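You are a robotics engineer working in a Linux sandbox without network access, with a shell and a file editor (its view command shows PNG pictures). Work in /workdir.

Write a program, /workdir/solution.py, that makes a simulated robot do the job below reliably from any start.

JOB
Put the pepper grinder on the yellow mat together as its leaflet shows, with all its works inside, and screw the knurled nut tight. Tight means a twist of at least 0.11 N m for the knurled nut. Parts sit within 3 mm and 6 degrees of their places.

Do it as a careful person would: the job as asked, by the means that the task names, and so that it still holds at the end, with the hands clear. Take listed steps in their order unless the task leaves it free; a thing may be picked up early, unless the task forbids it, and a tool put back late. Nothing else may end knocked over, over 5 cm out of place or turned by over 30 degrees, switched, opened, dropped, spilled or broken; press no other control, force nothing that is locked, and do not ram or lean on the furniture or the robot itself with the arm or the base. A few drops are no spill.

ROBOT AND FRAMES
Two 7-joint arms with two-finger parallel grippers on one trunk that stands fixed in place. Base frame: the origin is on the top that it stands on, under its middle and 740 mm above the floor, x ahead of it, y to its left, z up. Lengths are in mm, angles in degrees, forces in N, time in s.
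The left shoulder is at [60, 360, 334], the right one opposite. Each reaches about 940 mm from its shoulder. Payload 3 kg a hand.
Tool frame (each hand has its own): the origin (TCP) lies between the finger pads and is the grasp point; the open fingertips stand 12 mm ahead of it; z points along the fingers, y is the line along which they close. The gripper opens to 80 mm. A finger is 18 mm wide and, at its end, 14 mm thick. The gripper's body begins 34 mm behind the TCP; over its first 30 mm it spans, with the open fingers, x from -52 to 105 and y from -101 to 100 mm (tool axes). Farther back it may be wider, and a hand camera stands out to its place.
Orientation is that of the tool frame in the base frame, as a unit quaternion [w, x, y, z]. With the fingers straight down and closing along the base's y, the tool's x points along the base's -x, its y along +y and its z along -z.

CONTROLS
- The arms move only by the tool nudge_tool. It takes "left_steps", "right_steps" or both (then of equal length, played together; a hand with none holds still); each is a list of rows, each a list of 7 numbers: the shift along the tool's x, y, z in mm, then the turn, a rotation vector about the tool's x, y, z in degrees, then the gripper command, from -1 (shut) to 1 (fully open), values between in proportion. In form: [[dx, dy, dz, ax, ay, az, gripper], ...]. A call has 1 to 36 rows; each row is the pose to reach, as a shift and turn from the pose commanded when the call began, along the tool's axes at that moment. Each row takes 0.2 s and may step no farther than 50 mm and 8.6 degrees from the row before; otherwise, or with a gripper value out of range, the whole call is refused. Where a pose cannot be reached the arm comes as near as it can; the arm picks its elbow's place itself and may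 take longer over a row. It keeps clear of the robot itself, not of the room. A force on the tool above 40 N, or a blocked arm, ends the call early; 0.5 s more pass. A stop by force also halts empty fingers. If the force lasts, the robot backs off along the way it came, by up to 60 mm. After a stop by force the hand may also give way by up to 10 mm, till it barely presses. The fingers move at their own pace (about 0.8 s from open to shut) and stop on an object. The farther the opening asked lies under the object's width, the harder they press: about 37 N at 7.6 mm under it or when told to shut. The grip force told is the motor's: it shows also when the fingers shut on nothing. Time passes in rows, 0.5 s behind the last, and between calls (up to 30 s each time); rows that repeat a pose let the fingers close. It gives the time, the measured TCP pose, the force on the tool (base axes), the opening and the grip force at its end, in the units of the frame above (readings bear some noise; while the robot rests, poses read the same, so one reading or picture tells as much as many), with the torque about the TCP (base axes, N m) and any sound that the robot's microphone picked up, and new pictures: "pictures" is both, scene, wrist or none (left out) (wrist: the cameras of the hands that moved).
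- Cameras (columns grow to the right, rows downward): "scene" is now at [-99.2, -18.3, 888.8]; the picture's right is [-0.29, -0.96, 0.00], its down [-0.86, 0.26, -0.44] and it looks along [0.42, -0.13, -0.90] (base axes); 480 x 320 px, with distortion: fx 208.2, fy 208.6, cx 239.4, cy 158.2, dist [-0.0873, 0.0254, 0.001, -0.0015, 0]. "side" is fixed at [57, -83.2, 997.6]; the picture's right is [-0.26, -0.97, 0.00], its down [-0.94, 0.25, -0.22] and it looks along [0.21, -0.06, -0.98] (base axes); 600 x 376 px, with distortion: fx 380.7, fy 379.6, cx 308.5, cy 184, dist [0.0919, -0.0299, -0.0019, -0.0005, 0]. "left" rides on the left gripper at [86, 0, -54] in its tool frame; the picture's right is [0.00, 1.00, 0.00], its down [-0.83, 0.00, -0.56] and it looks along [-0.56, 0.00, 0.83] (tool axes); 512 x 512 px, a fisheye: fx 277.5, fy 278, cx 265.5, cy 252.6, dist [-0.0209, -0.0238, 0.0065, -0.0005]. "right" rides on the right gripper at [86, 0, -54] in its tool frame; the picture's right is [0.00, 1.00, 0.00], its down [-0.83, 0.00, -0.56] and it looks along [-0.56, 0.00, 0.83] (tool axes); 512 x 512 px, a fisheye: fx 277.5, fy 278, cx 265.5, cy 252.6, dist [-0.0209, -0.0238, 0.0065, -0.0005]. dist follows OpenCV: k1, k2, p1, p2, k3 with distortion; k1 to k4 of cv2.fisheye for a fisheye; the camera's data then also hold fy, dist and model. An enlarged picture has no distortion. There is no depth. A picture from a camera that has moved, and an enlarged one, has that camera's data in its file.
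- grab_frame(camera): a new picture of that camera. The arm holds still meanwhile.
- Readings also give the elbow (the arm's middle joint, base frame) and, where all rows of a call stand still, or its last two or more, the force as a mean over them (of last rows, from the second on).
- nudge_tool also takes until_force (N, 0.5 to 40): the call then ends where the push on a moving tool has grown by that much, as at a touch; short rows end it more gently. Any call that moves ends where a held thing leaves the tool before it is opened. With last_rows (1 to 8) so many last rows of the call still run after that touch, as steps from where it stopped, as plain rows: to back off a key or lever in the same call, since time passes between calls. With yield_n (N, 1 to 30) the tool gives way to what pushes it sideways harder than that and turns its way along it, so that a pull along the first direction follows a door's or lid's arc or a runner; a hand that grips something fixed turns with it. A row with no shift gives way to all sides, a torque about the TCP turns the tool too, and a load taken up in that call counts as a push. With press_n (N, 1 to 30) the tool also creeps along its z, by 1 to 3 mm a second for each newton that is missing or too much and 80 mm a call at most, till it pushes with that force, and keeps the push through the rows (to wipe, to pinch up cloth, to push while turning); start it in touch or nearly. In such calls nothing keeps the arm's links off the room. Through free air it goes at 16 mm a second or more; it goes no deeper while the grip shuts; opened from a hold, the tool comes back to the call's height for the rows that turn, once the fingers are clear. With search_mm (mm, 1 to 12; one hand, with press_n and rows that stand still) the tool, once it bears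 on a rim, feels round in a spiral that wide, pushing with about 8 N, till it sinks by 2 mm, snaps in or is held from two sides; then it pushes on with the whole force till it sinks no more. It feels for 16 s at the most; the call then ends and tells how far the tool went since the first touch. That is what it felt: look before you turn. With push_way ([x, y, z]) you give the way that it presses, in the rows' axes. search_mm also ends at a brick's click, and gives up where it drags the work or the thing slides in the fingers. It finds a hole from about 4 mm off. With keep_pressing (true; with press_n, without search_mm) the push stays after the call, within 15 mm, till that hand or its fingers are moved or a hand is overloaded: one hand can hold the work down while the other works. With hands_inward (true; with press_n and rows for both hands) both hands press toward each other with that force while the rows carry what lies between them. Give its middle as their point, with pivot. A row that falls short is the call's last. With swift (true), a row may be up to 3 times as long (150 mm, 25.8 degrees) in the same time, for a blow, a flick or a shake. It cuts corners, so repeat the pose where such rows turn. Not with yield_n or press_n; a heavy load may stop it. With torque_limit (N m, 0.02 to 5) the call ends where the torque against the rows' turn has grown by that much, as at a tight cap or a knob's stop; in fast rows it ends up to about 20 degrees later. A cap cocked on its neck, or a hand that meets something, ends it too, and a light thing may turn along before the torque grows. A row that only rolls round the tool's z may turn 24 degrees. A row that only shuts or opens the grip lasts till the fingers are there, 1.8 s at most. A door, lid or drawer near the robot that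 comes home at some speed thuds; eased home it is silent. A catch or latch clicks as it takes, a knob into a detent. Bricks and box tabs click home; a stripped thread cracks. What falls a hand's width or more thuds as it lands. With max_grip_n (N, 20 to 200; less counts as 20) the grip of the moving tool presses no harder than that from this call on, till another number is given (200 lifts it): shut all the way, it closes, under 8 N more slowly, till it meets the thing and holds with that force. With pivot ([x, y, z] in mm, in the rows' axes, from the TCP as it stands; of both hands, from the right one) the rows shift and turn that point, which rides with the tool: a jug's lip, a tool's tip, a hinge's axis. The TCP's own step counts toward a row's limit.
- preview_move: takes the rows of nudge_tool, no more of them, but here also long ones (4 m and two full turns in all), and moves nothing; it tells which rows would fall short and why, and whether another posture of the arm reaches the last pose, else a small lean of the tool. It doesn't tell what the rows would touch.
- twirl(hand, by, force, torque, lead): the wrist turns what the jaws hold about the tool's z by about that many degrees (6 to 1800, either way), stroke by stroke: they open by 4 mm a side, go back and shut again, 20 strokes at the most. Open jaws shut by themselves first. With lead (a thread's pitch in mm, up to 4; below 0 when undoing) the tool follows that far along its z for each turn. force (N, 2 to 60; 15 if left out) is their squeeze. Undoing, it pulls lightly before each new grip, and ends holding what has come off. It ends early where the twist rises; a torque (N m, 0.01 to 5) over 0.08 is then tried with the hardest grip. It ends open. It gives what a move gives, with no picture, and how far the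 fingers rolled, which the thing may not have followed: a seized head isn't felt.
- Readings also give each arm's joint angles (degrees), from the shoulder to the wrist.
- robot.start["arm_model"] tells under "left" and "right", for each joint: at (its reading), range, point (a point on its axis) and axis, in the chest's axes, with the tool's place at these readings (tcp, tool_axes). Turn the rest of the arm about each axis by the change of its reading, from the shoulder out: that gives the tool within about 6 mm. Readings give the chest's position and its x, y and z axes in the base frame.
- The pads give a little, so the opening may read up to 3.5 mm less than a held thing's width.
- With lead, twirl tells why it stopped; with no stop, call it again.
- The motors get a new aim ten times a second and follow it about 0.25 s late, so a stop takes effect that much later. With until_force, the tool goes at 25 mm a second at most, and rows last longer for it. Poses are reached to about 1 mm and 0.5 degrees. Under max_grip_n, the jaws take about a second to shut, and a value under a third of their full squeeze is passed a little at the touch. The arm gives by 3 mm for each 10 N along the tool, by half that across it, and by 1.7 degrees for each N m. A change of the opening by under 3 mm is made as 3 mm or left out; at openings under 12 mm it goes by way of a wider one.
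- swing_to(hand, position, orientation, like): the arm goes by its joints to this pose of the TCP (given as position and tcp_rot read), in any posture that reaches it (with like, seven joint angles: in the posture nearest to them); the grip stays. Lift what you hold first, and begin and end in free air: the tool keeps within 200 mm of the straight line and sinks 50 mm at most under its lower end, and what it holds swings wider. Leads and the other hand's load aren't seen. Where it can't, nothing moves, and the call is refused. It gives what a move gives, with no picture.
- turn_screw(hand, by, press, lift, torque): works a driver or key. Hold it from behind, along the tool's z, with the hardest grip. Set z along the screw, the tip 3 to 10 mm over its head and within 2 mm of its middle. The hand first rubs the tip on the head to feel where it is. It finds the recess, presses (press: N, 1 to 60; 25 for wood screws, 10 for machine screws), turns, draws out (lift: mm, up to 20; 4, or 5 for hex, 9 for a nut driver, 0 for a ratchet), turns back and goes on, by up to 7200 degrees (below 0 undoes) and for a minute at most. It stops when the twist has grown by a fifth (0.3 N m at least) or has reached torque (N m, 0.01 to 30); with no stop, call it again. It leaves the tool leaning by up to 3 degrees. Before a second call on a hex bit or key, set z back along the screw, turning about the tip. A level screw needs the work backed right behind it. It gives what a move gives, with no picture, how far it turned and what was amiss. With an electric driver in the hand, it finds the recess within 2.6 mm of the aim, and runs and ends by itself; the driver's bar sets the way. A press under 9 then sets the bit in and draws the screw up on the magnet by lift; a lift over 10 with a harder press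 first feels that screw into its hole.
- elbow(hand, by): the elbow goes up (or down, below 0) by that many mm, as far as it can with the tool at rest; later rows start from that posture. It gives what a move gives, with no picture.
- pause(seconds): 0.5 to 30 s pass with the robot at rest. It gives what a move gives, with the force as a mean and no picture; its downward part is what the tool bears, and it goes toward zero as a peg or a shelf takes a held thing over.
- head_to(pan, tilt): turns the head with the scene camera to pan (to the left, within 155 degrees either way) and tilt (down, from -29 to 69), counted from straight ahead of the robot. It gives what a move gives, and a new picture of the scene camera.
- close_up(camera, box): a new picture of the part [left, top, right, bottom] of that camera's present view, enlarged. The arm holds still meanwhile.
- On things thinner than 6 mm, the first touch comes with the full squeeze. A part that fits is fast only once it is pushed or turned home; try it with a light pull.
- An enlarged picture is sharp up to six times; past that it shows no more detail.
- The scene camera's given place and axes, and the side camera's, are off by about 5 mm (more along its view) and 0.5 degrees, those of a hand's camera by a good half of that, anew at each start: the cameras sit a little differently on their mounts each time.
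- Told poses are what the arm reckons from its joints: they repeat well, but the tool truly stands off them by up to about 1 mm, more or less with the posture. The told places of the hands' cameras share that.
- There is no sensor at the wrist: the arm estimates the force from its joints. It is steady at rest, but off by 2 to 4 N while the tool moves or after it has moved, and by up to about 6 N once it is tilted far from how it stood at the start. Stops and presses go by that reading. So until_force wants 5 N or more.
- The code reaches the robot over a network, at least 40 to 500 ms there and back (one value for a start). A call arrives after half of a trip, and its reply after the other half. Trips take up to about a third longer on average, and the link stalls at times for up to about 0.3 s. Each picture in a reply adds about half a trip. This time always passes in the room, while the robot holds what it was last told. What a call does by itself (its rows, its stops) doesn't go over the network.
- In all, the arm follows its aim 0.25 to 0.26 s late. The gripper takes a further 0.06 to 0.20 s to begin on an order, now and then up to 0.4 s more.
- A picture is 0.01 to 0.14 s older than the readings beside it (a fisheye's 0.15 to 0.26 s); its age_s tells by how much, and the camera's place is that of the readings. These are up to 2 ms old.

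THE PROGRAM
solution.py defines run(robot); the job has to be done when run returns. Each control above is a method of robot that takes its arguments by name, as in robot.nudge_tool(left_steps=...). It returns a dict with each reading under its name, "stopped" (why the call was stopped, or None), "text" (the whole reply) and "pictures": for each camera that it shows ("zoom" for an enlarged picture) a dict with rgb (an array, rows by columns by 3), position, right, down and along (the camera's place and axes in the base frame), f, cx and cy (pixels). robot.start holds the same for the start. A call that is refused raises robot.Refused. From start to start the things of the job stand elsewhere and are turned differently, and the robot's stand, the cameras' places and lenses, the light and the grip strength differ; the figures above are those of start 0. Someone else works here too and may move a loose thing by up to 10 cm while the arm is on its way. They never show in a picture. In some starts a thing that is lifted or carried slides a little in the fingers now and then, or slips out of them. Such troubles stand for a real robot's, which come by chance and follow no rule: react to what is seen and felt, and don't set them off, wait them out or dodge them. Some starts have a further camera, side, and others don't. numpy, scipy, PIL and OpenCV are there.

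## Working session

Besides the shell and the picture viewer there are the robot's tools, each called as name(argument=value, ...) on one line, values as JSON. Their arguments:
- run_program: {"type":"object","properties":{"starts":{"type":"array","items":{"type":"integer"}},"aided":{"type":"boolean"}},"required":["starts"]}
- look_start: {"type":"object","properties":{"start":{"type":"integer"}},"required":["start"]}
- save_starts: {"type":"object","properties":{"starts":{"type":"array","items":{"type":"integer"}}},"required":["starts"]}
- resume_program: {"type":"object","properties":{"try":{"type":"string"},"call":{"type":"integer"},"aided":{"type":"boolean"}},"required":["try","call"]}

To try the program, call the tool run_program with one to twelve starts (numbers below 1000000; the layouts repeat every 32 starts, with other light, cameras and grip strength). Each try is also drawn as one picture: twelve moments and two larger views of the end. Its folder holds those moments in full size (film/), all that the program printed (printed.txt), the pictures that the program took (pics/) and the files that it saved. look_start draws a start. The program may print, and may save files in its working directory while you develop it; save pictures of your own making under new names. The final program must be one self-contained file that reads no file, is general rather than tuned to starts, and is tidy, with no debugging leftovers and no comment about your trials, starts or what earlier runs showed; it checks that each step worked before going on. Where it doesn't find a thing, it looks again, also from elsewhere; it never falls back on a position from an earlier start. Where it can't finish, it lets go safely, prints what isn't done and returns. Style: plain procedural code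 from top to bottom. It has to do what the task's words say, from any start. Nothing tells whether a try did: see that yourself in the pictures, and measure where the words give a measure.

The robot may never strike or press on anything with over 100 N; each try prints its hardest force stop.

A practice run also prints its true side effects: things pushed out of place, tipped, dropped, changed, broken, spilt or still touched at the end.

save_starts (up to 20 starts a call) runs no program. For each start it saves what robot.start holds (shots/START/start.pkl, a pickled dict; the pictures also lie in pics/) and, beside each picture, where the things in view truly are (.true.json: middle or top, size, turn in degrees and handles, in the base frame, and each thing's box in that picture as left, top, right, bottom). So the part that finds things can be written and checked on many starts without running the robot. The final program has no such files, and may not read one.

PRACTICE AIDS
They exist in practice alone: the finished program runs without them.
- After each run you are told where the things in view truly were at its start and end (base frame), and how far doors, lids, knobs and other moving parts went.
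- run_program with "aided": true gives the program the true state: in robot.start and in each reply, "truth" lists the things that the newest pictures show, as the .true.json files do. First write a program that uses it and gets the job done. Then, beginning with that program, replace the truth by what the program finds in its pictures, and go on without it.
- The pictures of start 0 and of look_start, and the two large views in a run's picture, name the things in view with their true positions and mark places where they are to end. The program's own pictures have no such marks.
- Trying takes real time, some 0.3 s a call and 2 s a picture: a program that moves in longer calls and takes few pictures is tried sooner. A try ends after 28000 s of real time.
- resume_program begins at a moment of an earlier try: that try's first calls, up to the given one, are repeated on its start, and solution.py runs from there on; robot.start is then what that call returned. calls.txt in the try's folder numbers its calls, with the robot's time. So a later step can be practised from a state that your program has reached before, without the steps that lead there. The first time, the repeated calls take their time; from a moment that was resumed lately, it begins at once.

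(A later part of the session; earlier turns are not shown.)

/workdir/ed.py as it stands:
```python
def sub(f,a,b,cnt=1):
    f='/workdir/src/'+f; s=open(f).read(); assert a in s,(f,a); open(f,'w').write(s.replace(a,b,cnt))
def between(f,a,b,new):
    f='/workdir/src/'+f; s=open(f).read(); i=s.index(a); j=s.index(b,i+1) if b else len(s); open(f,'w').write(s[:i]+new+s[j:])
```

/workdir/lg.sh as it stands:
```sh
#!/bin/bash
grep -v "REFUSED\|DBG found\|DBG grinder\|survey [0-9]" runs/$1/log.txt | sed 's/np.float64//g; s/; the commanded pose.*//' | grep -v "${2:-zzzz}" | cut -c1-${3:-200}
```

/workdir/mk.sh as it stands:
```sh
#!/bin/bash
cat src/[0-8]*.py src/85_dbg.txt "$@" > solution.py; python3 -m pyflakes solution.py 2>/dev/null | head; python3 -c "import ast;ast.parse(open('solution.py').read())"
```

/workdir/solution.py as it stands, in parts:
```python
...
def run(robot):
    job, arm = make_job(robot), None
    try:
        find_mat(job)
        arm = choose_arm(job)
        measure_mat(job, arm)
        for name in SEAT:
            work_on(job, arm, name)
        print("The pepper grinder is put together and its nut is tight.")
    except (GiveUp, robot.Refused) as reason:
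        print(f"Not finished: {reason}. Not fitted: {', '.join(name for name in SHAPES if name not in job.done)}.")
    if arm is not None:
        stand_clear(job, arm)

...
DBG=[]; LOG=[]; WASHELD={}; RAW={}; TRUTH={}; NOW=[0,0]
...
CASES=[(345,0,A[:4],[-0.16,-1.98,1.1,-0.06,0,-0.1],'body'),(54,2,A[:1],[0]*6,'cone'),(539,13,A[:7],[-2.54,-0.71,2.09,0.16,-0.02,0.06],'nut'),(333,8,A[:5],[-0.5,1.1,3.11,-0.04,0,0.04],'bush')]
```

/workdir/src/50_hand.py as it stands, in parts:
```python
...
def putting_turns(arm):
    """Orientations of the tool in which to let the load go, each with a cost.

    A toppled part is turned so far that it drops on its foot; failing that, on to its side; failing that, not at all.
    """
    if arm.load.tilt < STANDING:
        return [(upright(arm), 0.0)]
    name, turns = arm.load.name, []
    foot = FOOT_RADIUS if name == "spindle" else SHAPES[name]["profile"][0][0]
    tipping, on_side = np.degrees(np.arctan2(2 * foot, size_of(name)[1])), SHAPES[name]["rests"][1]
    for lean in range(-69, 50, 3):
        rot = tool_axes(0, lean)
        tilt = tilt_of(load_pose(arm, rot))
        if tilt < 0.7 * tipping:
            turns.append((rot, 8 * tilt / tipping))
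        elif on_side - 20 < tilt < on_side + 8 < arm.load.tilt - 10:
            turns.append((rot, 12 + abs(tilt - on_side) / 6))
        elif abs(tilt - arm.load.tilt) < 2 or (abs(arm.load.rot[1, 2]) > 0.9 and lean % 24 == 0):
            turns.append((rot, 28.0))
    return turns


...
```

```bash
cd /workdir; ./lg.sh 047_start2 zzz 220
```

```text
OUT 54.0
  survey spindle [ 255.59 -307.93   28.62   95.86  -31.83 -108.37] [0.49 0.58] T [ 235. -370.   15. -169.  101.]
  [31] enter #0 of 4 lean -22 arc cost 29.7 gap 13 [ 243.91 -352.4    26.39] [ 12.  -2.  -3. 170. -20.  44. -54.]
  [32] fit 0 take spindle [ 257.5  -307.59   28.67   96.41  -30.11 -107.35] d [1.91 0.34 0.05 0.55 1.71 1.02] found [0.46] T [ 235. -370.   15. -169.  101.]
  [33] enter: none of 0
  [33] enter: none of 0
  [33] enter: none of 0
DBG examined spindle [ 257.49 -307.59   28.67   96.41  -30.1  -107.34] [0.46] [0.46] [ 235. -370.   15. -169.  101.]
  [36] enter #0 of 5 lean 33 arc cost 29.9 gap 14 [ 255.51 -313.94   49.79] [   6.  -10.   -8.  172.   21.   51. -186.]
  [37] fit 1 take spindle [ 258.48 -307.35   28.71   95.96  -31.52 -108.18] d [ 0.99  0.24  0.04 -0.46 -1.42 -0.85] found [0.5] T [ 235. -370.   15. -169.  101.]
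  [43] fit 2 check_load spindle [ 368.37 -295.97  258.15  115.61  -11.14  -46.58] d [ 1.68  0.03  3.    0.04  0.98 12.69] found [0.86] T [ 360. -354.  224. -168.  116.]
  [47] enter #0 of 84 lean -24  cost 30.1 gap 25 [ 467.29 -204.6    35.08] [ 17.  19.   4. 132.  -1.  53.   2.]
  [48] fit 3 check_load spindle [ 451.06 -214.97   79.14  -85.26  -30.99 -179.94] d [ 0.75 -0.01  0.13 -0.2  -0.13 -0.03] found [0.85] T [ 427. -151.   73.   20.   90.]
  [50] >> nudge_tool ["stopped in row 3 (right hand): the force on the tool changed by as much as was asked
Looking round again: the toppled spindle has been turned.
  survey spindle [ 457.18 -206.56   28.62  -95.33  -33.36  109.29] [0.45 0.57] T [ 433. -147.   15.   19.  101.]
  [80] enter #0 of 41 lean -38  cost 5.6 gap 13 [ 424.11 -112.05   17.  ] [ 53.  22.  -9. 135. -42.  50. -30.]
  [81] fit 4 take spindle [ 457.62 -206.85   28.64  -95.03  -34.2   109.79] d [ 0.44 -0.29  0.01  0.3  -0.84  0.51] found [0.62] T [ 433. -147.   15.   19.  101.]
  [85] enter #0 of 14 lean -0  cost 3.5 gap 25 [ 440.64 -159.28  104.98] [ 25.   7.   2. 151.  -0.  22.  88.]
  [90] enter #0 of 15 lean -0  cost 3.5 gap 25 [ 440.64 -159.28  104.98] [ 25.   7.   3. 151.  -1.  22. -12.]
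  [95] enter #0 of 15 lean -0  cost 3.5 gap 25 [ 440.64 -159.28  104.98] [  30.    7.   -2.  151.    1.   22. -113.]
DBG examined spindle [ 456.47 -208.38   28.09  -95.08  -34.08  109.72] [0.71 0.59 0.64 0.43] [0.71 0.59 0.64 0.43] [ 433. -147.   15.   19.  101.]
  [100] enter #0 of 42 lean -38  cost 5.0 gap 15 [ 422.69 -114.12   17.  ] [ 46.  21.  -2. 135. -45.  51. -28.]
  [101] fit 5 take spindle [ 457.21 -207.49   28.14  -95.16  -33.86  109.59] d [ 0.73  0.89  0.05 -0.08  0.22 -0.13] found [0.63] T [ 433. -147.   15.   19.  101.]
  [107] fit 6 check_load spindle [ 456.27 -205.78  235.88  -96.66  -34.68  109.73] d [ 0.34  3.14  7.75 -1.51 -0.83  0.14] found [0.71] T [ 434. -147.  215.   19.  101.]
  [110] enter #0 of 17 lean -36  cost 31.9 gap 21 [ 423.61 -120.29   16.5 ] [ 42.  22.   0. 134. -38.  53. -26.]
  [111] fit 7 check_load spindle [ 442.81 -216.25   81.44  -97.23  -17.45  100.07] d [ 0.71 -0.56 -2.64  1.93  0.07  0.06] found [0.71] T [ 429. -154.   65.   10.   99.]
  [113] >> nudge_tool ["stopped in row 5 (right hand): the force on the tool changed by as much as was asked
Looking round again: the toppled spindle has been turned.
  survey spindle [ 444.15 -215.76   28.62  -99.18  -19.06  100.88] [0.75 0.49] T [ 430. -153.   15.   10.  101.]
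  [143] enter #0 of 51 lean -38  cost 4.4 gap 18 [ 425.25 -117.44   17.  ] [ 52.  23.  -8. 133. -36.  53. -28.]
  [144] fit 8 take spindle [ 444.77 -216.43   28.62  -99.07  -19.66  101.23] d [ 0.62 -0.67 -0.    0.12 -0.6   0.35] found [0.61] T [ 430. -153.   15.   10.  101.]
  [148] enter #0 of 14 lean -0  cost 3.5 gap 25 [ 434.7  -166.57  104.98] [ 30.   6.  -2. 152.   1.  21.  87.]
  [153] enter #0 of 15 lean -0  cost 3.5 gap 25 [ 434.7  -166.57  104.98] [ 25.   6.   2. 152.  -0.  21. -12.]
  [158] enter #0 of 15 lean -0  cost 3.5 gap 25 [ 434.7  -166.57  104.98] [  28.    6.   -1.  152.    0.   22. -113.]
DBG examined spindle [ 443.67 -217.43   28.41  -99.06  -19.68  101.24] [0.68 0.54 0.37 0.59] [0.51 0.55 0.38 0.34] [ 430. -153.   15.   10.  101.]
  [163] enter #0 of 52 lean -38  cost 4.2 gap 19 [ 424.15 -119.22   17.  ] [ 43.  22.   1. 133. -40.  55. -26.]
  [164] fit 9 take spindle [ 444.85 -217.68   28.34  -99.04  -19.8   101.31] d [ 1.18 -0.25 -0.07  0.02 -0.12  0.07] found [0.66] T [ 430. -153.   15.   10.  101.]
  [170] fit 10 check_load spindle [ 444.64 -216.49  227.99  -96.08  -18.95  101.1 ] d [ 0.93  1.5  -1.14  2.96  0.85 -0.21] found [0.77] T [ 430. -153.  213.   11.   98.]
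  [173] enter #0 of 91 lean 48  cost 4.4 gap 24 [ 426.95 -170.69  104.12] [  25.   22.    1.  118.    4.   88. -176.]
  [174] fit 11 check_load spindle [ 441.52 -163.43   57.68    3.9   -10.86 -160.09] d [-0.87  0.14  0.25 -0.11  0.38 -0.03] found [0.75] T [ 425. -171.  121.  111.   12.]
  [176] >> nudge_tool ["stopped in row 5 (right hand): the force on the tool changed by as much as was asked
Looking round again: the toppled spindle has been turned.
  survey spindle [ 441.07 -163.7     0.31   -0.     -0.     25.64] [0.77 0.68] T [ 439. -167.   67.  111.    0.]
  [206] enter #0 of 5 lean -0  cost 6.2 gap 25 [ 472.07 -217.4   185.  ] [ 15.  -5.   4. 149.   0.  36.  79.]
  [211] enter #0 of 5 lean -0  cost 6.2 gap 25 [ 488.57 -123.85  185.  ] [ 24.   3.   5. 139.  -0.  38. -11.]
  [216] enter #0 of 5 lean -0  cost 6.2 gap 25 [ 393.58 -123.85  185.  ] [  38.   -9.   -3.  154.   -1.   35. -104.]
  [217] fit 12 calibrate spindle [ 440.02 -166.74    0.31    0.     -0.     21.47] d [-1.05 -3.04  0.    0.   -0.   -4.18] found [0.84 0.9  0.88] T [ 439. -167.   67.  111.    0.]
DBG mount [ 1.89 -1.58  4.62 -0.24 -0.21 -0.15]
  [221] enter #0 of 42 lean -12 arc cost 3.5 gap 15 [ 374.68 -383.96   15.9 ] [  7.   4.  -5. 166.  60.  14.  48.]
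  [222] fit 13 take cone [ 374.52 -382.88    0.33   -0.      0.     41.3 ] d [-0.17  1.08  0.03 -0.    0.   41.29] found [0.5] T [ 374. -383.    9.  131.    0.]
  [226] enter #0 of 12 lean -0 arc cost 6.5 gap 25 [ 374.68 -383.96  157.3 ] [ -4. -20.  -0. 171.  -0.  29.  56.]
  [231] enter #0 of 15 lean -0 arc cost 3.9 gap 25 [ 374.68 -383.96   67.3 ] [-15.   3.   9. 170.  -4.   7. -42.]
  [236] enter #0 of 12 lean -0 arc cost 5.8 gap 25 [ 374.68 -383.96  107.3 ] [  -8.   -8.    4.  171.    1.   17. -165.]
DBG examined cone [ 374.26 -383.13    0.06   -0.      0.     40.81] [0.51 0.53 0.5  0.57] [0.51 0.53 0.5  0.57] [ 374. -383.    9.  131.    0.]
  [241] enter #0 of 44 lean -12 arc cost 3.2 gap 17 [ 374.26 -383.13   15.67] [  6.   4.  -4. 166.  62.  13.  51.]
  [242] fit 14 take cone [ 375.   -383.33    0.15   -0.      0.     40.75] d [ 0.74 -0.2   0.08 -0.    0.   -0.06] found [0.53] T [ 374. -383.    9.  131.    0.]
  [248] fit 15 check_load cone [ 467.3  -390.22  222.34   -2.37  -26.23   39.74] d [ 0.84  0.18  0.25 -0.42  0.12 -1.01] found [0.54] T [ 462. -390.  229.  127.   26.]
  [249] !! truth moved spindle [ 439. -167.   67.  111.    0.] -> [ 431. -154.   67.  109.    0.]
  [249] !! truth moved body [ 452. -348.   43.  -88.    0.] -> [ 452. -354.   43.  -89.    0.]
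  [249] >> swing_to ['heard: thud', 'stopped (right hand): the held thing left the tool
Looking round again: the cone slipped out of the fingers.
  survey spindle [ 431.08 -153.57    0.3     0.     -0.     16.52] [0.76 0.79] T [ 431. -154.   67.  109.    0.]
  [276] enter #0 of 5 lean -0  cost 6.2 gap 25 [ 462.08 -207.27  185.  ] [ 17.  -5.   4. 150.   1.  36.  80.]
  [281] enter #0 of 5 lean -0  cost 6.2 gap 25 [ 478.58 -113.72  185.  ] [ 26.   3.   4. 140.  -0.  38.  -9.]
  [286] enter #0 of 5 lean -0  cost 6.2 gap 25 [ 383.59 -113.72  185.  ] [  41.   -9.   -4.  154.   -1.   35. -102.]
  [287] fit 16 calibrate spindle [ 431.22 -153.69    0.3     0.     -0.     18.89] d [ 0.14 -0.12 -0.    0.   -0.    2.37] found [0.83 0.86 0.89] T [ 431. -154.   67.  109.    0.]
DBG mount [ 1.92 -1.4   4.51 -0.23 -0.18 -0.15]
  [288] enter: none of 0
  [288] enter: none of 0
  [291] enter #0 of 183 lean -0  cost 0.0 gap 25 [ 453.17 -353.3    85.29] [   1.   -3.   -0.  158.   -0.   25. -134.]
  [292] fit 17 take body [ 452.86 -354.27    0.04    0.     -0.     -0.09] d [-0.32 -0.98 -0.25  0.   -0.   -0.15] found [0.96] T [ 452. -354.   43.  -89.    0.]
  [298] fit 18 check_load body [ 452.59 -353.16  199.97   -0.07   -0.04   -0.14] d [-0.12  0.06 -0.27 -0.07 -0.04 -0.05] found [0.83] T [ 452. -353.  243.  -89.    0.]
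  [301] enter #0 of 41 lean 0  cost 0.9 gap 17 [ 357.92 -167.04   85.63] [ 33.  -9.   0. 164.   0.  25.  18.]
  [302] fit 19 check_load body [ 358.52 -166.62   52.76    0.33    0.01 -120.07] d [0.34 0.64 0.19 0.33 0.01 0.08] found [0.92] T [ 358. -167.   96.  152.    0.]
Looking round again: the body had to make way.
  survey spindle [ 430.86 -153.36    0.3     0.     -0.      3.47] [0.71 0.79] T [ 431. -154.   67.  109.    0.]
  [334] enter #0 of 5 lean -0  cost 6.2 gap 25 [ 461.86 -207.05  185.  ] [ 17.  -5.   4. 150.   1.  36.  80.]
  [339] enter #0 of 5 lean -0  cost 6.2 gap 25 [ 478.36 -113.5   185.  ] [ 26.   3.   4. 140.  -1.  38.  -9.]
  [344] enter #0 of 5 lean -0  cost 6.2 gap 25 [ 383.37 -113.5   185.  ] [  41.   -9.   -4.  154.   -1.   35. -102.]
  [345] fit 20 calibrate spindle [ 431.25 -153.8     0.3     0.     -0.     18.14] d [ 0.39 -0.45 -0.    0.   -0.   14.67] found [0.82 0.84 0.89] T [ 431. -154.   67.  109.    0.]
DBG mount [ 1.82 -1.4   4.64 -0.21 -0.13 -0.23]
  [349] enter #0 of 10 lean 10  cost 6.7 gap 17 [ 436.61 -317.12   15.38] [   3.   10.    3.  154.   12.   25. -158.]
  [350] fit 21 take cone [ 430.03 -315.44   15.64   49.82  105.86  -25.2 ] d [-0.24 -1.58  0.23 -3.7   1.82  2.02] found [0.53] T [ 436. -318.   11.   59.  116.]
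  [354] enter #0 of 15 lean -0  cost 2.6 gap 25 [ 437.01 -317.33   76.21] [  6.   7.   0. 159.  -0.  14.  66.]
  [359] enter #0 of 15 lean -0  cost 2.6 gap 25 [ 437.01 -317.33   76.21] [  2.   7.   4. 159.  -2.  14. -33.]
  [364] enter #0 of 15 lean -0  cost 2.6 gap 25 [ 437.01 -317.33   76.21] [   9.    7.   -2.  159.    0.   14. -134.]
DBG examined cone [ 430.01 -315.12   15.25   50.7   105.44  -25.68] [0.45 0.2  0.4  0.67] [0.45 0.2  0.4  0.67] [ 436. -318.   11.   59.  116.]
  [369] enter #0 of 10 lean 10  cost 6.9 gap 17 [ 436.43 -318.21   15.38] [   3.   10.    2.  153.   11.   26. -159.]
  [370] fit 22 take cone [ 430.03 -315.06   15.42   49.77  105.89  -25.18] d [ 0.02  0.06  0.17 -0.93  0.44  0.51] found [0.57] T [ 436. -318.   11.   59.  116.]
  [374] >> nudge_tool ['stopped in row 4 (right hand): the held thing left the tool
Looking round again: the cone slipped out of the fingers.
  survey spindle [ 430.92 -153.37    0.3     0.     -0.     24.42] [0.78 0.77] T [ 431. -154.   67.  109.    0.]
  [403] enter #0 of 5 lean -0  cost 6.2 gap 25 [ 461.92 -207.06  185.  ] [ 16.  -6.   5. 150.   1.  35.  80.]
  [408] enter #0 of 5 lean -0  cost 6.2 gap 25 [ 478.41 -113.51  185.  ] [ 26.   3.   5. 140.  -0.  38.  -9.]
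  [413] enter #0 of 5 lean -0  cost 6.2 gap 25 [ 383.42 -113.51  185.  ] [  41.   -9.   -4.  154.   -1.   35. -102.]
  [414] fit 23 calibrate spindle [ 431.32 -153.87    0.3     0.     -0.     19.48] d [ 0.4  -0.5   0.    0.   -0.   -4.94] found [0.83 0.82 0.88] T [ 431. -154.   67.  109.    0.]
DBG mount [ 1.81 -1.59  4.67 -0.19 -0.15 -0.18]
  [418] enter #0 of 10 lean -38  cost 5.8 gap 12 [ 433.72 -316.37   17.  ] [  5.  20.  -5. 136.  22.  60.  12.]
  [419] fit 24 take cone [ 426.58 -313.02   15.55   54.42  103.58  -27.72] d [-0.9  -0.09  0.14 -2.23  1.2   1.24] found [0.48] T [ 433. -317.   11.   58.  117.]
  [423] enter #0 of 15 lean -0  cost 2.6 gap 25 [ 434.11 -316.59   76.21] [  7.   7.  -0. 160.   0.  13.  66.]
  [428] enter #0 of 15 lean -0  cost 2.6 gap 25 [ 434.11 -316.59   76.21] [  2.   7.   4. 160.  -2.  14. -32.]
  [433] enter #0 of 15 lean -0  cost 2.6 gap 25 [ 434.11 -316.59   76.21] [   9.    7.   -2.  160.    1.   13. -134.]
DBG examined cone [ 427.22 -313.51   14.82   54.11  103.74  -27.54] [0.22 0.25 0.47 0.73] [0.22 0.25 0.47 0.73] [ 433. -317.   11.   58.  117.]
  [438] enter #0 of 10 lean -38  cost 6.2 gap 11 [ 433.54 -316.81   17.  ] [ -8.  20.   8. 136.  16.  59.  15.]
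  [439] fit 25 take cone [ 427.04 -312.94   15.     55.71  102.89  -28.43] d [-0.17  0.57  0.18  1.6  -0.85 -0.89] found [0.31] T [ 433. -317.   11.   58.  117.]
  [445] fit 26 check_load cone [ 427.03 -313.67  214.73   54.84  103.99  -27.56] d [ 0.06  0.11 -0.27 -0.87  1.11  0.88] found [0.4] T [ 434. -317.  211.   57.  118.]
  [448] enter #0 of 108 lean 42  cost 19.1 gap 4 [ 421.4  -352.48   29.4 ] [ -24.   16.   12.  143.   33.   56. -158.]
  [449] fit 27 check_load cone [ 420.73 -351.18   74.44  -32.89  -19.45  119.44] d [ 0.37 -0.16  0.01 -0.23 -0.88 -0.84] found [0.33] T [ 418. -346.   81. -141.   38.]
Looking round again: the toppled cone has been turned.
  survey spindle [ 431.59 -153.6     0.29    0.     -0.      6.36] [0.7  0.78] T [ 431. -154.   67.  109.    0.]
  [481] enter #0 of 5 lean -0  cost 6.2 gap 25 [ 462.59 -207.3   185.  ] [ 17.  -5.   4. 150.   0.  35.  81.]
  [486] enter #0 of 5 lean -0  cost 6.2 gap 25 [ 479.09 -113.75  185.  ] [ 26.   3.   4. 140.  -0.  38.  -9.]
  [491] enter #0 of 5 lean -0  cost 6.2 gap 25 [ 384.1  -113.75  185.  ] [  40.   -9.   -3.  154.   -0.   35. -102.]
  [492] fit 28 calibrate spindle [ 431.34 -153.88    0.29    0.     -0.     17.87] d [-0.25 -0.27  0.    0.   -0.   11.51] found [0.85 0.89 0.88] T [ 431. -154.   67.  109.    0.]
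DBG mount [ 1.87 -1.3   4.33 -0.22 -0.09 -0.24]
  [496] enter #0 of 166 lean -12  cost 1.0 gap 22 [ 426.82 -360.07   15.9 ] [  1.  10.  -1. 153.   0.  29.  -0.]
  [497] fit 29 take cone [ 426.43 -360.43    0.49    0.      0.     37.84] d [-0.39 -0.36  0.19  0.    0.   37.76] found [0.5] T [ 426. -361.    9. -139.    0.]
  [501] enter #0 of 15 lean -0  cost 2.4 gap 25 [ 426.82 -360.07   67.3 ] [ -1.   8.   1. 161.  -2.  11.  61.]
  [506] enter #0 of 15 lean -0  cost 2.4 gap 25 [ 426.82 -360.07   67.3 ] [ -4.   8.   4. 161.  -2.  11. -38.]
  [511] enter #0 of 15 lean -0  cost 2.4 gap 25 [ 426.82 -360.07   67.3 ] [   2.    8.   -1.  161.   -0.   11. -140.]
DBG examined cone [ 426.44 -360.62    0.47   -0.      0.     41.25] [0.5  0.61 0.5  0.57] [0.5  0.61 0.5  0.57] [ 426. -361.    9. -139.    0.]
  [516] enter #0 of 167 lean -12  cost 1.0 gap 21 [ 426.44 -360.62   16.08] [ -3.   9.   2. 154.   1.  29.   3.]
  [517] fit 30 take cone [ 426.47 -360.76    0.47   -0.      0.     40.95] d [ 0.02 -0.14  0.   -0.   -0.   -0.3 ] found [0.52] T [ 426. -361.    9. -139.    0.]
  [523] fit 31 check_load cone [ 425.76 -360.26  200.86    0.09   -0.13   40.96] d [-0.71  0.27 -0.21  0.09 -0.13  0.01] found [0.56] T [ 426. -360.  209. -139.    0.]
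  [526] enter #0 of 4 lean -12  cost 0.3 gap 25 [ 431.1  -153.53  103.43] [ 38.  -6.  -1. 156. -24.  27. -95.]
  [530] fit 32 look_at_spindle spindle [ 431.43 -153.9     0.77    0.01   -0.02   19.19] d [ 0.07 -0.02  0.47  0.01 -0.02  0.55] found [0.82 0.91] T [ 431. -154.   67.  109.    0.]
  [531] fit 33 check_load cone [ 376.39 -146.09  149.05    0.34    0.44 -161.39] d [ 0.33  0.46 -0.01  0.34  0.44 -0.03] found [0.6] T [ 375. -146.  157.   18.    0.]
DBG insert (0, 0, 0) depth 46.220229322723554 of 46.299999133139664 [-1.2  1.2  1.8]
  [540] enter #0 of 4 lean -0  cost 0.0 gap 25 [ 431.43 -153.9   160.77] [ 26.  -4.  -0. 152.   0.  32. -83.]
  [542] fit 34 look_at_spindle spindle [ 431.23 -153.67    0.7    -0.     -0.01   19.59] d [-0.2   0.23  0.4  -0.   -0.01  0.41] found [0.86] T [ 431. -154.   67.  109.    0.]
  [543] fit 35 is_seated cone [ 431.46 -153.68    6.77    0.34    0.33   19.14] d [ 0.23 -0.01  0.38  0.34  0.33 -0.46] found [0.51] T [ 431. -154.   15.   19.    0.]
The pepper grinder is put together and its nut is tight.
calls 545 cpu 246.80490677
```

```bash
cd /workdir && python3 - <<'E'
from ed import *
sub('50_hand.py','for lean in range(-69, 50, 3):','for lean in range(-69, 64, 3):')
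E
sed -i 's/print("The pepper grinder is put together and its nut is tight.")/print("OUT resumed part done, up to",LAST)/' src/94_head.txt
cat > final.sh <<'E'
#!/bin/bash
cat src/[0-8]*.py | grep -v DBG | sed -e :a -e '/^\n*$/{$d;N;ba' -e '}' > solution.py; python3 -m pyflakes solution.py; python3 -c "import ast;ast.parse(open('solution.py').read())"; wc solution.py
E
chmod +x final.sh; ./final.sh; ./mk.sh src/94_head.txt /tmp/p.txt; mkdir -p old/src_f && cp src/* old/src_f/
```

```text
 1616 10769 83209 solution.py
python3.13: No module named pyflakes
```

resume_program(try="037_start8", call=188, aided=true)

```text
start 8: the program ran to its end; ended at 451 s after 82 calls; force stops 0; side effects: none; picture: runs/048_start8/film.png
truly, at the start (base frame, mm): grinder spindle middle [195.0, -631.0, 67.0], turned -170.0 degrees; grinding cone middle [389.0, -569.0, 9.0], turned 58.0 degrees; grinding ring middle [314.0, -384.0, 9.0], turned -136.0 degrees; grinder spring middle [300.0, -283.0, 10.0], turned 96.0 degrees; grinder body middle [351.0, -481.0, 43.0], turned 22.0 degrees; guide bush middle [477.0, -580.0, 6.0], turned -83.0 degrees; grinder head middle [438.0, -437.0, 18.0], turned -63.0 degrees; knurled nut middle [270.0, -662.0, 9.0], turned 13.0 degrees; leaflet middle [634.0, -5.0, 133.0], turned -90.0 degrees; goat cheese box middle [425.0, -120.0, 14.0], turned -80.0 degrees; leaflet middle [630.0, -450.0, 133.0], turned -87.0 degrees; cheese slate middle [425.0, -205.0, 7.0], turned -90.0 degrees; gauze panel middle [388.0, 150.0, 48.0], turned -90.0 degrees; cheese safe frame middle [328.0, -5.0, 57.0], turned -90.0 degrees; gauze panel middle [346.0, 150.0, 48.0], turned -90.0 degrees; gauze panel middle [304.0, 150.0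, 48.0], turned -90.0 degrees
truly, at the end (base frame, mm): grinder spindle middle [414.0, -643.0, 67.0], turned -127.0 degrees; grinding cone middle [414.0, -643.0, 15.0], turned 143.0 degrees; grinding ring middle [414.0, -643.0, 15.0], turned 106.0 degrees; grinder spring middle [414.0, -643.0, 33.0], turned 38.0 degrees; grinder body middle [414.0, -642.0, 49.0], turned -29.0 degrees; guide bush middle [414.0, -643.0, 92.0], turned -156.0 degrees; grinder head middle [438.0, -437.0, 18.0], turned -63.0 degrees; knurled nut middle [270.0, -662.0, 9.0], turned 13.0 degrees; leaflet middle [630.0, -450.0, 133.0], turned -87.0 degrees; gauze panel middle [346.0, 150.0, 48.0], turned -90.0 degrees; gauze panel middle [388.0, 150.0, 48.0], turned -90.0 degrees; gauze panel middle [304.0, 150.0, 48.0], turned -90.0 degrees; gauze panel middle [262.0, 150.0, 48.0], turned -90.0 degrees
[0] OUT 333.5
[80] OUT resumed part done, up to bush
[82] calls 82 cpu 8.352569709
```

```bash
cd /workdir && ./mk.sh && grep -c "CASES" solution.py; ./lg.sh 048_start8 " fit " 180 | head -20
```

```text
0
OUT 333.5
  [31] enter #0 of 2 lean -12  cost 7.7 gap 4 [ 477.45 -579.51   16.41] [-26.  20.  -0. 134.  -9.  36. -19.]
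  [41] enter #0 of 17 lean -12  cost 0.0 gap 25 [ 414.93 -640.27  106.57] [-39.  12.  -1. 127.   1.  52.  -1.]
DBG insert (0, 0, 0) depth 44.25381600097535 of 44.500000000000014 [-1.3  0.5 -0.2]
  [55] enter #0 of 4 lean -0  cost 0.0 gap 25 [ 414.77 -641.68  109.78] [-33.   1.  -3. 146.  -0.  33.  93.]
DBG press 7 3.085852597125381 [-2.1  0.5  8.2]
DBG press 10 0.9858525971253869 [-1.7  0.7 10.1]
DBG press 20 -0.4141474028746188 [-5.   2.9 20.8]
  [77] enter #0 of 4 lean -0  cost 0.0 gap 25 [ 414.87 -641.83  160.71] [ -31.    4.   -8.  143.    1.   34. -180.]
OUT resumed part done, up to bush
calls 82 cpu 8.352569709
```

run_program(starts=[3,5,6,10,11,12], aided=true)

```text
start 3: the program ran to its end; ended at 1303 s after 569 calls; force stops 1, the hardest at 44 N; side effects: none; picture: runs/049_start3/film.png
truly, at the start (base frame, mm): grinder spindle middle [252.0, -229.0, 67.0], turned 41.0 degrees; grinding cone middle [304.0, -127.0, 9.0], turned -97.0 degrees; grinding ring middle [417.0, -96.0, 9.0], turned 19.0 degrees; grinder spring middle [315.0, -76.0, 10.0], turned 106.0 degrees; grinder body middle [111.0, -80.0, 43.0], turned 107.0 degrees; guide bush middle [321.0, -346.0, 6.0], turned 17.0 degrees; grinder head middle [344.0, -192.0, 18.0], turned 85.0 degrees; knurled nut middle [325.0, -297.0, 9.0], turned 5.0 degrees; leaflet middle [626.0, -193.0, 133.0], turned -90.0 degrees; cheese slate middle [425.0, 95.0, 7.0], turned -90.0 degrees; goat cheese box middle [425.0, 180.0, 14.0], turned -80.0 degrees; leaflet middle [634.0, 295.0, 133.0], turned -90.0 degrees
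truly, at the end (base frame, mm): grinder spindle middle [430.0, -316.0, 67.0], turned -170.0 degrees; grinding cone middle [430.0, -316.0, 15.0], turned 100.0 degrees; grinding ring middle [430.0, -315.0, 15.0], turned -74.0 degrees; grinder spring middle [430.0, -316.0, 33.0], turned -38.0 degrees; grinder body middle [430.0, -315.0, 49.0], turned -25.0 degrees; guide bush middle [430.0, -315.0, 92.0], turned 24.0 degrees; grinder head middle [430.0, -316.0, 110.0], turned 9.0 degrees; knurled nut middle [430.0, -316.0, 136.0], turned -133.0 degrees; leaflet middle [626.0, -193.0, 133.0], turned -90.0 degrees; gauze panel middle [346.0, 450.0, 48.0], turned -90.0 degrees; gauze panel middle [388.0, 450.0, 48.0], turned -90.0 degrees; gauze panel middle [304.0, 450.0, 48.0], turned -90.0 degrees; gauze panel middle [262.0, 450.0, 48.0], turned -90.0 degrees; cheese safe frame middle [328.0, 295.0, 57.0], turned -90.0 degrees; panel holder middle [325.0, 450.0, 9.0], turned -90.0 degrees; thumb nut middle [219.0, 330.0, 8.0], turned -90.0 degrees
[83] Looking round again: the cone is not where it was.
[566] The pepper grinder is put together and its nut is tight.
[569] calls 569 cpu 90.933977708

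start 5: the program ran to its end; ended at 1135 s after 539 calls; force stops 0; side effects: none; picture: runs/049_start5/film.png
truly, at the start (base frame, mm): grinder spindle middle [454.0, -233.0, 67.0], turned -18.0 degrees; grinding cone middle [464.0, -168.0, 9.0], turned 87.0 degrees; grinding ring middle [325.0, -152.0, 9.0], turned 99.0 degrees; grinder spring middle [214.0, -269.0, 10.0], turned -152.0 degrees; grinder body middle [392.0, 12.0, 43.0], turned -77.0 degrees; guide bush middle [459.0, -318.0, 6.0], turned -146.0 degrees; grinder head middle [289.0, -364.0, 18.0], turned 46.0 degrees; knurled nut middle [313.0, -264.0, 9.0], turned 88.0 degrees; leaflet middle [622.0, -160.0, 133.0], turned -92.0 degrees; cheese slate middle [425.0, 95.0, 7.0], turned -90.0 degrees; leaflet middle [634.0, 295.0, 133.0], turned -90.0 degrees; goat cheese box middle [425.0, 180.0, 14.0], turned -80.0 degrees; leaflet middle [951.0, 105.0, 133.0], turned 90.0 degrees
truly, at the end (base frame, mm): grinder spindle middle [452.0, -231.0, 67.0], turned 178.0 degrees; grinding cone middle [452.0, -232.0, 15.0], turned -92.0 degrees; grinding ring middle [451.0, -231.0, 15.0], turned -6.0 degrees; grinder spring middle [451.0, -231.0, 33.0], turned 129.0 degrees; grinder body middle [452.0, -231.0, 49.0], turned -152.0 degrees; guide bush middle [452.0, -231.0, 92.0], turned 157.0 degrees; grinder head middle [452.0, -231.0, 110.0], turned -4.0 degrees; knurled nut middle [452.0, -231.0, 136.0], turned 131.0 degrees; leaflet middle [622.0, -160.0, 133.0], turned -92.0 degrees; gauze panel middle [346.0, 450.0, 48.0], turned -90.0 degrees; gauze panel middle [388.0, 450.0, 48.0], turned -90.0 degrees; gauze panel middle [304.0, 450.0, 48.0], turned -90.0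 degrees; gauze panel middle [262.0, 450.0, 48.0], turned -90.0 degrees; cheese slate middle [425.0, 95.0, 7.0], turned -90.0 degrees; cheese safe frame middle [328.0, 295.0, 57.0], turned -90.0 degrees; panel holder middle [325.0, 450.0, 9.0], turned -90.0 degrees
[317] Looking round again: the nut slipped out of the fingers.
[536] The pepper grinder is put together and its nut is tight.
[539] calls 539 cpu 69.824817347

start 6: the program ran to its end; ended at 918 s after 478 calls; force stops 0; side effects: none; picture: runs/049_start6/film.png
truly, at the start (base frame, mm): grinder spindle middle [441.0, -198.0, 67.0], turned 134.0 degrees; grinding cone middle [252.0, -357.0, 9.0], turned -52.0 degrees; grinding ring middle [457.0, -378.0, 9.0], turned 72.0 degrees; grinder spring middle [266.0, -253.0, 10.0], turned -96.0 degrees; grinder body middle [165.0, -126.0, 43.0], turned 140.0 degrees; guide bush middle [332.0, -355.0, 6.0], turned -77.0 degrees; grinder head middle [440.0, -54.0, 18.0], turned 104.0 degrees; knurled nut middle [213.0, -264.0, 9.0], turned -80.0 degrees; leaflet middle [625.0, -180.0, 133.0], turned -91.0 degrees; cheese slate middle [425.0, 95.0, 7.0], turned -90.0 degrees; goat cheese box middle [425.0, 180.0, 14.0], turned -80.0 degrees; leaflet middle [634.0, 295.0, 133.0], turned -90.0 degrees
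truly, at the end (base frame, mm): grinder spindle middle [436.0, -195.0, 67.0], turned 11.0 degrees; grinding cone middle [436.0, -196.0, 15.0], turned 11.0 degrees; grinding ring middle [435.0, -195.0, 15.0], turned 88.0 degrees; grinder spring middle [436.0, -196.0, 33.0], turned -172.0 degrees; grinder body middle [436.0, -195.0, 49.0], turned 35.0 degrees; guide bush middle [436.0, -196.0, 92.0], turned -126.0 degrees; grinder head middle [436.0, -195.0, 110.0], turned 93.0 degrees; knurled nut middle [436.0, -195.0, 136.0], turned -22.0 degrees; leaflet middle [625.0, -180.0, 133.0], turned -91.0 degrees; cheese slate middle [425.0, 95.0, 7.0], turned -90.0 degrees; gauze panel middle [346.0, 450.0, 48.0], turned -90.0 degrees; gauze panel middle [388.0, 450.0, 48.0], turned -90.0 degrees; gauze panel middle [304.0, 450.0, 48.0], turned -90.0 degrees; gauze panel middle [262.0, 450.0, 48.0], turned -90.0 degrees; cheese safe frame middle [328.0, 295.0, 57.0], turned -90.0 degrees; cheese safe roof middle [290.0, 132.0, 16.0], turned -90.0 degrees
[475] The pepper grinder is put together and its nut is tight.
[478] calls 478 cpu 56.820822037

start 10: the program ran to its end; ended at 1215 s after 647 calls; force stops 0; side effects: none; picture: runs/049_start10/film.png
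truly, at the start (base frame, mm): grinder spindle middle [402.0, -119.0, 67.0], turned 158.0 degrees; grinding cone middle [470.0, -7.0, 9.0], turned 175.0 degrees; grinding ring middle [180.0, -4.0, 9.0], turned 52.0 degrees; grinder spring middle [205.0, -257.0, 10.0], turned 69.0 degrees; grinder body middle [431.0, -253.0, 43.0], turned 103.0 degrees; guide bush middle [320.0, -81.0, 6.0], turned 46.0 degrees; grinder head middle [349.0, -283.0, 18.0], turned -97.0 degrees; knurled nut middle [434.0, -389.0, 9.0], turned -166.0 degrees; leaflet middle [608.0, -165.0, 133.0], turned -91.0 degrees; leaflet middle [634.0, 295.0, 133.0], turned -90.0 degrees; cheese slate middle [425.0, 95.0, 7.0], turned -90.0 degrees; goat cheese box middle [425.0, 180.0, 14.0], turned -80.0 degrees; leaflet middle [951.0, 105.0, 133.0], turned 90.0 degrees
truly, at the end (base frame, mm): grinder spindle middle [400.0, -116.0, 67.0], turned 9.0 degrees; grinding cone middle [400.0, -116.0, 15.0], turned -81.0 degrees; grinding ring middle [399.0, -117.0, 15.0], turned -137.0 degrees; grinder spring middle [400.0, -116.0, 33.0], turned -82.0 degrees; grinder body middle [400.0, -117.0, 49.0], turned -168.0 degrees; guide bush middle [400.0, -117.0, 92.0], turned -17.0 degrees; grinder head middle [400.0, -116.0, 110.0], turned 97.0 degrees; knurled nut middle [400.0, -116.0, 136.0], turned -95.0 degrees; leaflet middle [608.0, -165.0, 133.0], turned -91.0 degrees; cheese slate middle [425.0, 95.0, 7.0], turned -90.0 degrees; cheese safe roof middle [290.0, 132.0, 16.0], turned -90.0 degrees; gauze panel middle [346.0, 450.0, 48.0], turned -90.0 degrees; gauze panel middle [388.0, 450.0, 48.0], turned -90.0 degrees; gauze panel middle [304.0, 450.0, 48.0], turned -90.0 degrees; goat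 cheese box middle [425.0, 180.0, 14.0], turned -80.0 degrees; gauze panel middle [262.0, 450.0, 48.0], turned -90.0 degrees
[76] Looking round again: the cone slipped out of the fingers.
[154] Looking round again: the cone slipped out of the fingers.
[644] The pepper grinder is put together and its nut is tight.
[647] calls 647 cpu 121.586138177

start 11: the program ran to its end; ended at 132 s after 71 calls; force stops 0; side effects: none; picture: runs/049_start11/film.png
truly, at the start (base frame, mm): grinder spindle middle [260.0, -468.0, 67.0], turned -178.0 degrees; grinding cone middle [318.0, -288.0, 9.0], turned 27.0 degrees; grinding ring middle [393.0, -280.0, 9.0], turned -31.0 degrees; grinder spring middle [247.0, -235.0, 10.0], turned 24.0 degrees; grinder body middle [362.0, -378.0, 43.0], turned 80.0 degrees; guide bush middle [482.0, -434.0, 6.0], turned -109.0 degrees; grinder head middle [402.0, -209.0, 18.0], turned 173.0 degrees; knurled nut middle [431.0, -406.0, 9.0], turned -129.0 degrees; cheese slate middle [425.0, -5.0, 7.0], turned -90.0 degrees; leaflet middle [634.0, 195.0, 133.0], turned -90.0 degrees; goat cheese box middle [425.0, 80.0, 14.0], turned -80.0 degrees; leaflet middle [638.0, -294.0, 133.0], turned -91.0 degrees; cheese safe roof middle [290.0, 32.0, 16.0], turned -90.0 degrees
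truly, at the end (base frame, mm): grinder spindle middle [380.0, -149.0, 67.0], turned -149.0 degrees; grinding cone middle [318.0, -288.0, 9.0], turned 27.0 degrees; grinding ring middle [393.0, -280.0, 9.0], turned -31.0 degrees; grinder spring middle [247.0, -235.0, 10.0], turned 24.0 degrees; grinder body middle [362.0, -378.0, 43.0], turned 80.0 degrees; guide bush middle [482.0, -434.0, 6.0], turned -109.0 degrees; grinder head middle [402.0, -209.0, 18.0], turned 173.0 degrees; knurled nut middle [431.0, -406.0, 9.0], turned -129.0 degrees; cheese slate middle [425.0, -5.0, 7.0], turned -90.0 degrees; cheese safe roof middle [290.0, 32.0, 16.0], turned -90.0 degrees; gauze panel middle [346.0, 350.0, 48.0], turned -90.0 degrees; leaflet middle [638.0, -294.0, 133.0], turned -91.0 degrees; gauze panel middle [388.0, 350.0, 48.0], turned -90.0 degrees; gauze panel middle [304.0, 350.0, 48.0], turned -90.0 degrees; goat cheese box middle [425.0, 80.0, 14.0], turned -80.0 degrees; gauze panel middle [262.0, 350.0, 48.0], turned -90.0 degrees
[52] Not finished: there is no room to set the spindle down. Not fitted: cone, ring, spring, body, bush, head, nut.
[71] calls 71 cpu 20.555499174

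start 12: the program ran to its end; ended at 934 s after 507 calls; force stops 0; side effects: none; picture: runs/049_start12/film.png
truly, at the start (base frame, mm): grinder spindle middle [363.0, -339.0, 67.0], turned 2.0 degrees; grinding cone middle [232.0, -210.0, 9.0], turned 97.0 degrees; grinding ring middle [204.0, -292.0, 9.0], turned 97.0 degrees; grinder spring middle [194.0, -145.0, 10.0], turned -33.0 degrees; grinder body middle [126.0, -207.0, 43.0], turned 77.0 degrees; guide bush middle [276.0, -59.0, 6.0], turned 167.0 degrees; grinder head middle [422.0, -98.0, 18.0], turned 82.0 degrees; knurled nut middle [498.0, -131.0, 9.0], turned 140.0 degrees; leaflet middle [639.0, -168.0, 133.0], turned -91.0 degrees; cheese slate middle [425.0, 95.0, 7.0], turned -90.0 degrees; goat cheese box middle [425.0, 180.0, 14.0], turned -80.0 degrees; leaflet middle [634.0, 295.0, 133.0], turned -90.0 degrees; cheese safe roof middle [290.0, 132.0, 16.0], turned -90.0 degrees; cheese safe frame middle [328.0, 295.0, 57.0], turned -90.0 degrees
truly, at the end (base frame, mm): grinder spindle middle [424.0, -236.0, 67.0], turned -140.0 degrees; grinding cone middle [423.0, -237.0, 15.0], turned -50.0 degrees; grinding ring middle [423.0, -236.0, 15.0], turned -20.0 degrees; grinder spring middle [423.0, -236.0, 33.0], turned 88.0 degrees; grinder body middle [423.0, -236.0, 49.0], turned -103.0 degrees; guide bush middle [423.0, -236.0, 92.0], turned 5.0 degrees; grinder head middle [423.0, -236.0, 110.0], turned -145.0 degrees; knurled nut middle [424.0, -236.0, 136.0], turned 178.0 degrees; leaflet middle [639.0, -168.0, 133.0], turned -91.0 degrees; gauze panel middle [346.0, 450.0, 48.0], turned -90.0 degrees; gauze panel middle [388.0, 450.0, 48.0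], turned -90.0 degrees; gauze panel middle [304.0, 450.0, 48.0], turned -90.0 degrees; gauze panel middle [262.0, 450.0, 48.0], turned -90.0 degrees; cheese safe frame middle [328.0, 295.0, 57.0], turned -90.0 degrees; cheese slate middle [425.0, 95.0, 7.0], turned -90.0 degrees; panel holder middle [325.0, 450.0, 9.0], turned -90.0 degrees
[504] The pepper grinder is put together and its nut is tight.
[507] calls 507 cpu 60.918492888
```

```bash
cd /workdir; ./lg.sh 049_start11 zzz 230; echo; ./lg.sh 049_start3 "fit.*look_at_nut" 200 | grep -n -B6 -A6 "40 N\|above\|overload\|force stop\|blocked" | head -60
```

```text
  survey spindle [ 258.16 -471.      0.31    0.      0.      1.6 ] [0.69 0.76] T [ 260. -468.   67. -178.    0.]
  [33] enter #0 of 10 lean -38  cost 3.3 gap 25 [ 258.17 -471.    111.31] [-19. -15.  -0. 163. -14.  69. -12.]
  [34] fit 0 take spindle [ 259.2  -468.08    0.46   -0.      0.      2.32] d [ 1.04  2.92  0.15 -0.    0.    0.72] found [0.84] T [ 260. -468.   67. -178.    0.]
  [40] fit 1 check_load spindle [ 257.41 -470.36  199.97    0.53    0.48   75.7 ] d [ 0.02  0.55 -0.5   0.53  0.48 73.39] found [0.27] T [ 258. -471.  241. -178.    0.]
  [43] enter #0 of 25 lean -38  cost 0.0 gap 25 [ 334.18 -130.04  112.03] [ 39.   6.   1. 136.  -1.  75.  -0.]
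  [44] fit 2 check_load spindle [ 334.67 -129.52   51.92    0.14    0.4   115.48] d [-0.35  0.54 -0.25  0.14  0.4  -0.23] found [0.24] T [ 335. -130.   94. -138.    1.]
  [45] >> nudge_tool ["stopped in row 4 (right hand): the force on the tool changed by as much as was asked
  [50] enter #0 of 14 lean -37  cost 2.7 gap 14 [ 378.72 -144.86  112.28] [ 32.  10.  -1. 132.   6.  76.   7.]
  [51] fit 3 check_load spindle [ 379.41 -144.41   51.6     0.03    0.87  109.38] d [-0.47  0.54 -0.42  0.03  0.87 13.91] found [0.24] T [ 379. -145.   94. -158.    0.]
  [52] >> nudge_tool ["stopped in row 4 (right hand): the force on the tool changed by as much as was asked
Not finished: there is no room to set the spindle down. Not fitted: cone, ring, spring, body, bush, head, nut.
  [57] enter #0 of 25 lean -37  cost 0.0 gap 25 [ 332.75 -131.17  112.67] [ 40.   5.   0. 138.  -2.  73.   1.]
  [58] fit 4 check_load spindle [ 333.93 -129.86   51.86   -0.23    0.69  127.49] d [-1.02 -0.24 -0.17 -0.23  0.69 -1.89] found [0.25] T [ 335. -132.   87. -133.    1.]
  [59] >> nudge_tool ["stopped in row 3 (right hand): the force on the tool changed by as much as was asked
  [64] enter #0 of 15 lean -36  cost 2.7 gap 14 [ 377.1  -145.42  112.81] [ 34.   8.  -2. 133.   5.  74.   8.]
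  [65] fit 5 check_load spindle [ 378.62 -144.82   51.76    0.09    0.38  121.25] d [-0.98  0.16 -0.13  0.09  0.38 13.76] found [0.28] T [ 379. -147.   87. -149.    2.]
  [66] >> nudge_tool ["stopped in row 4 (right hand): the force on the tool changed by as much as was asked
While clearing away: there is no room to set the spindle down.
  [67] >> nudge_tool ["stopped in row 2 (right hand): the force on the tool changed by as much as was asked
calls 71 cpu 20.555499174
```

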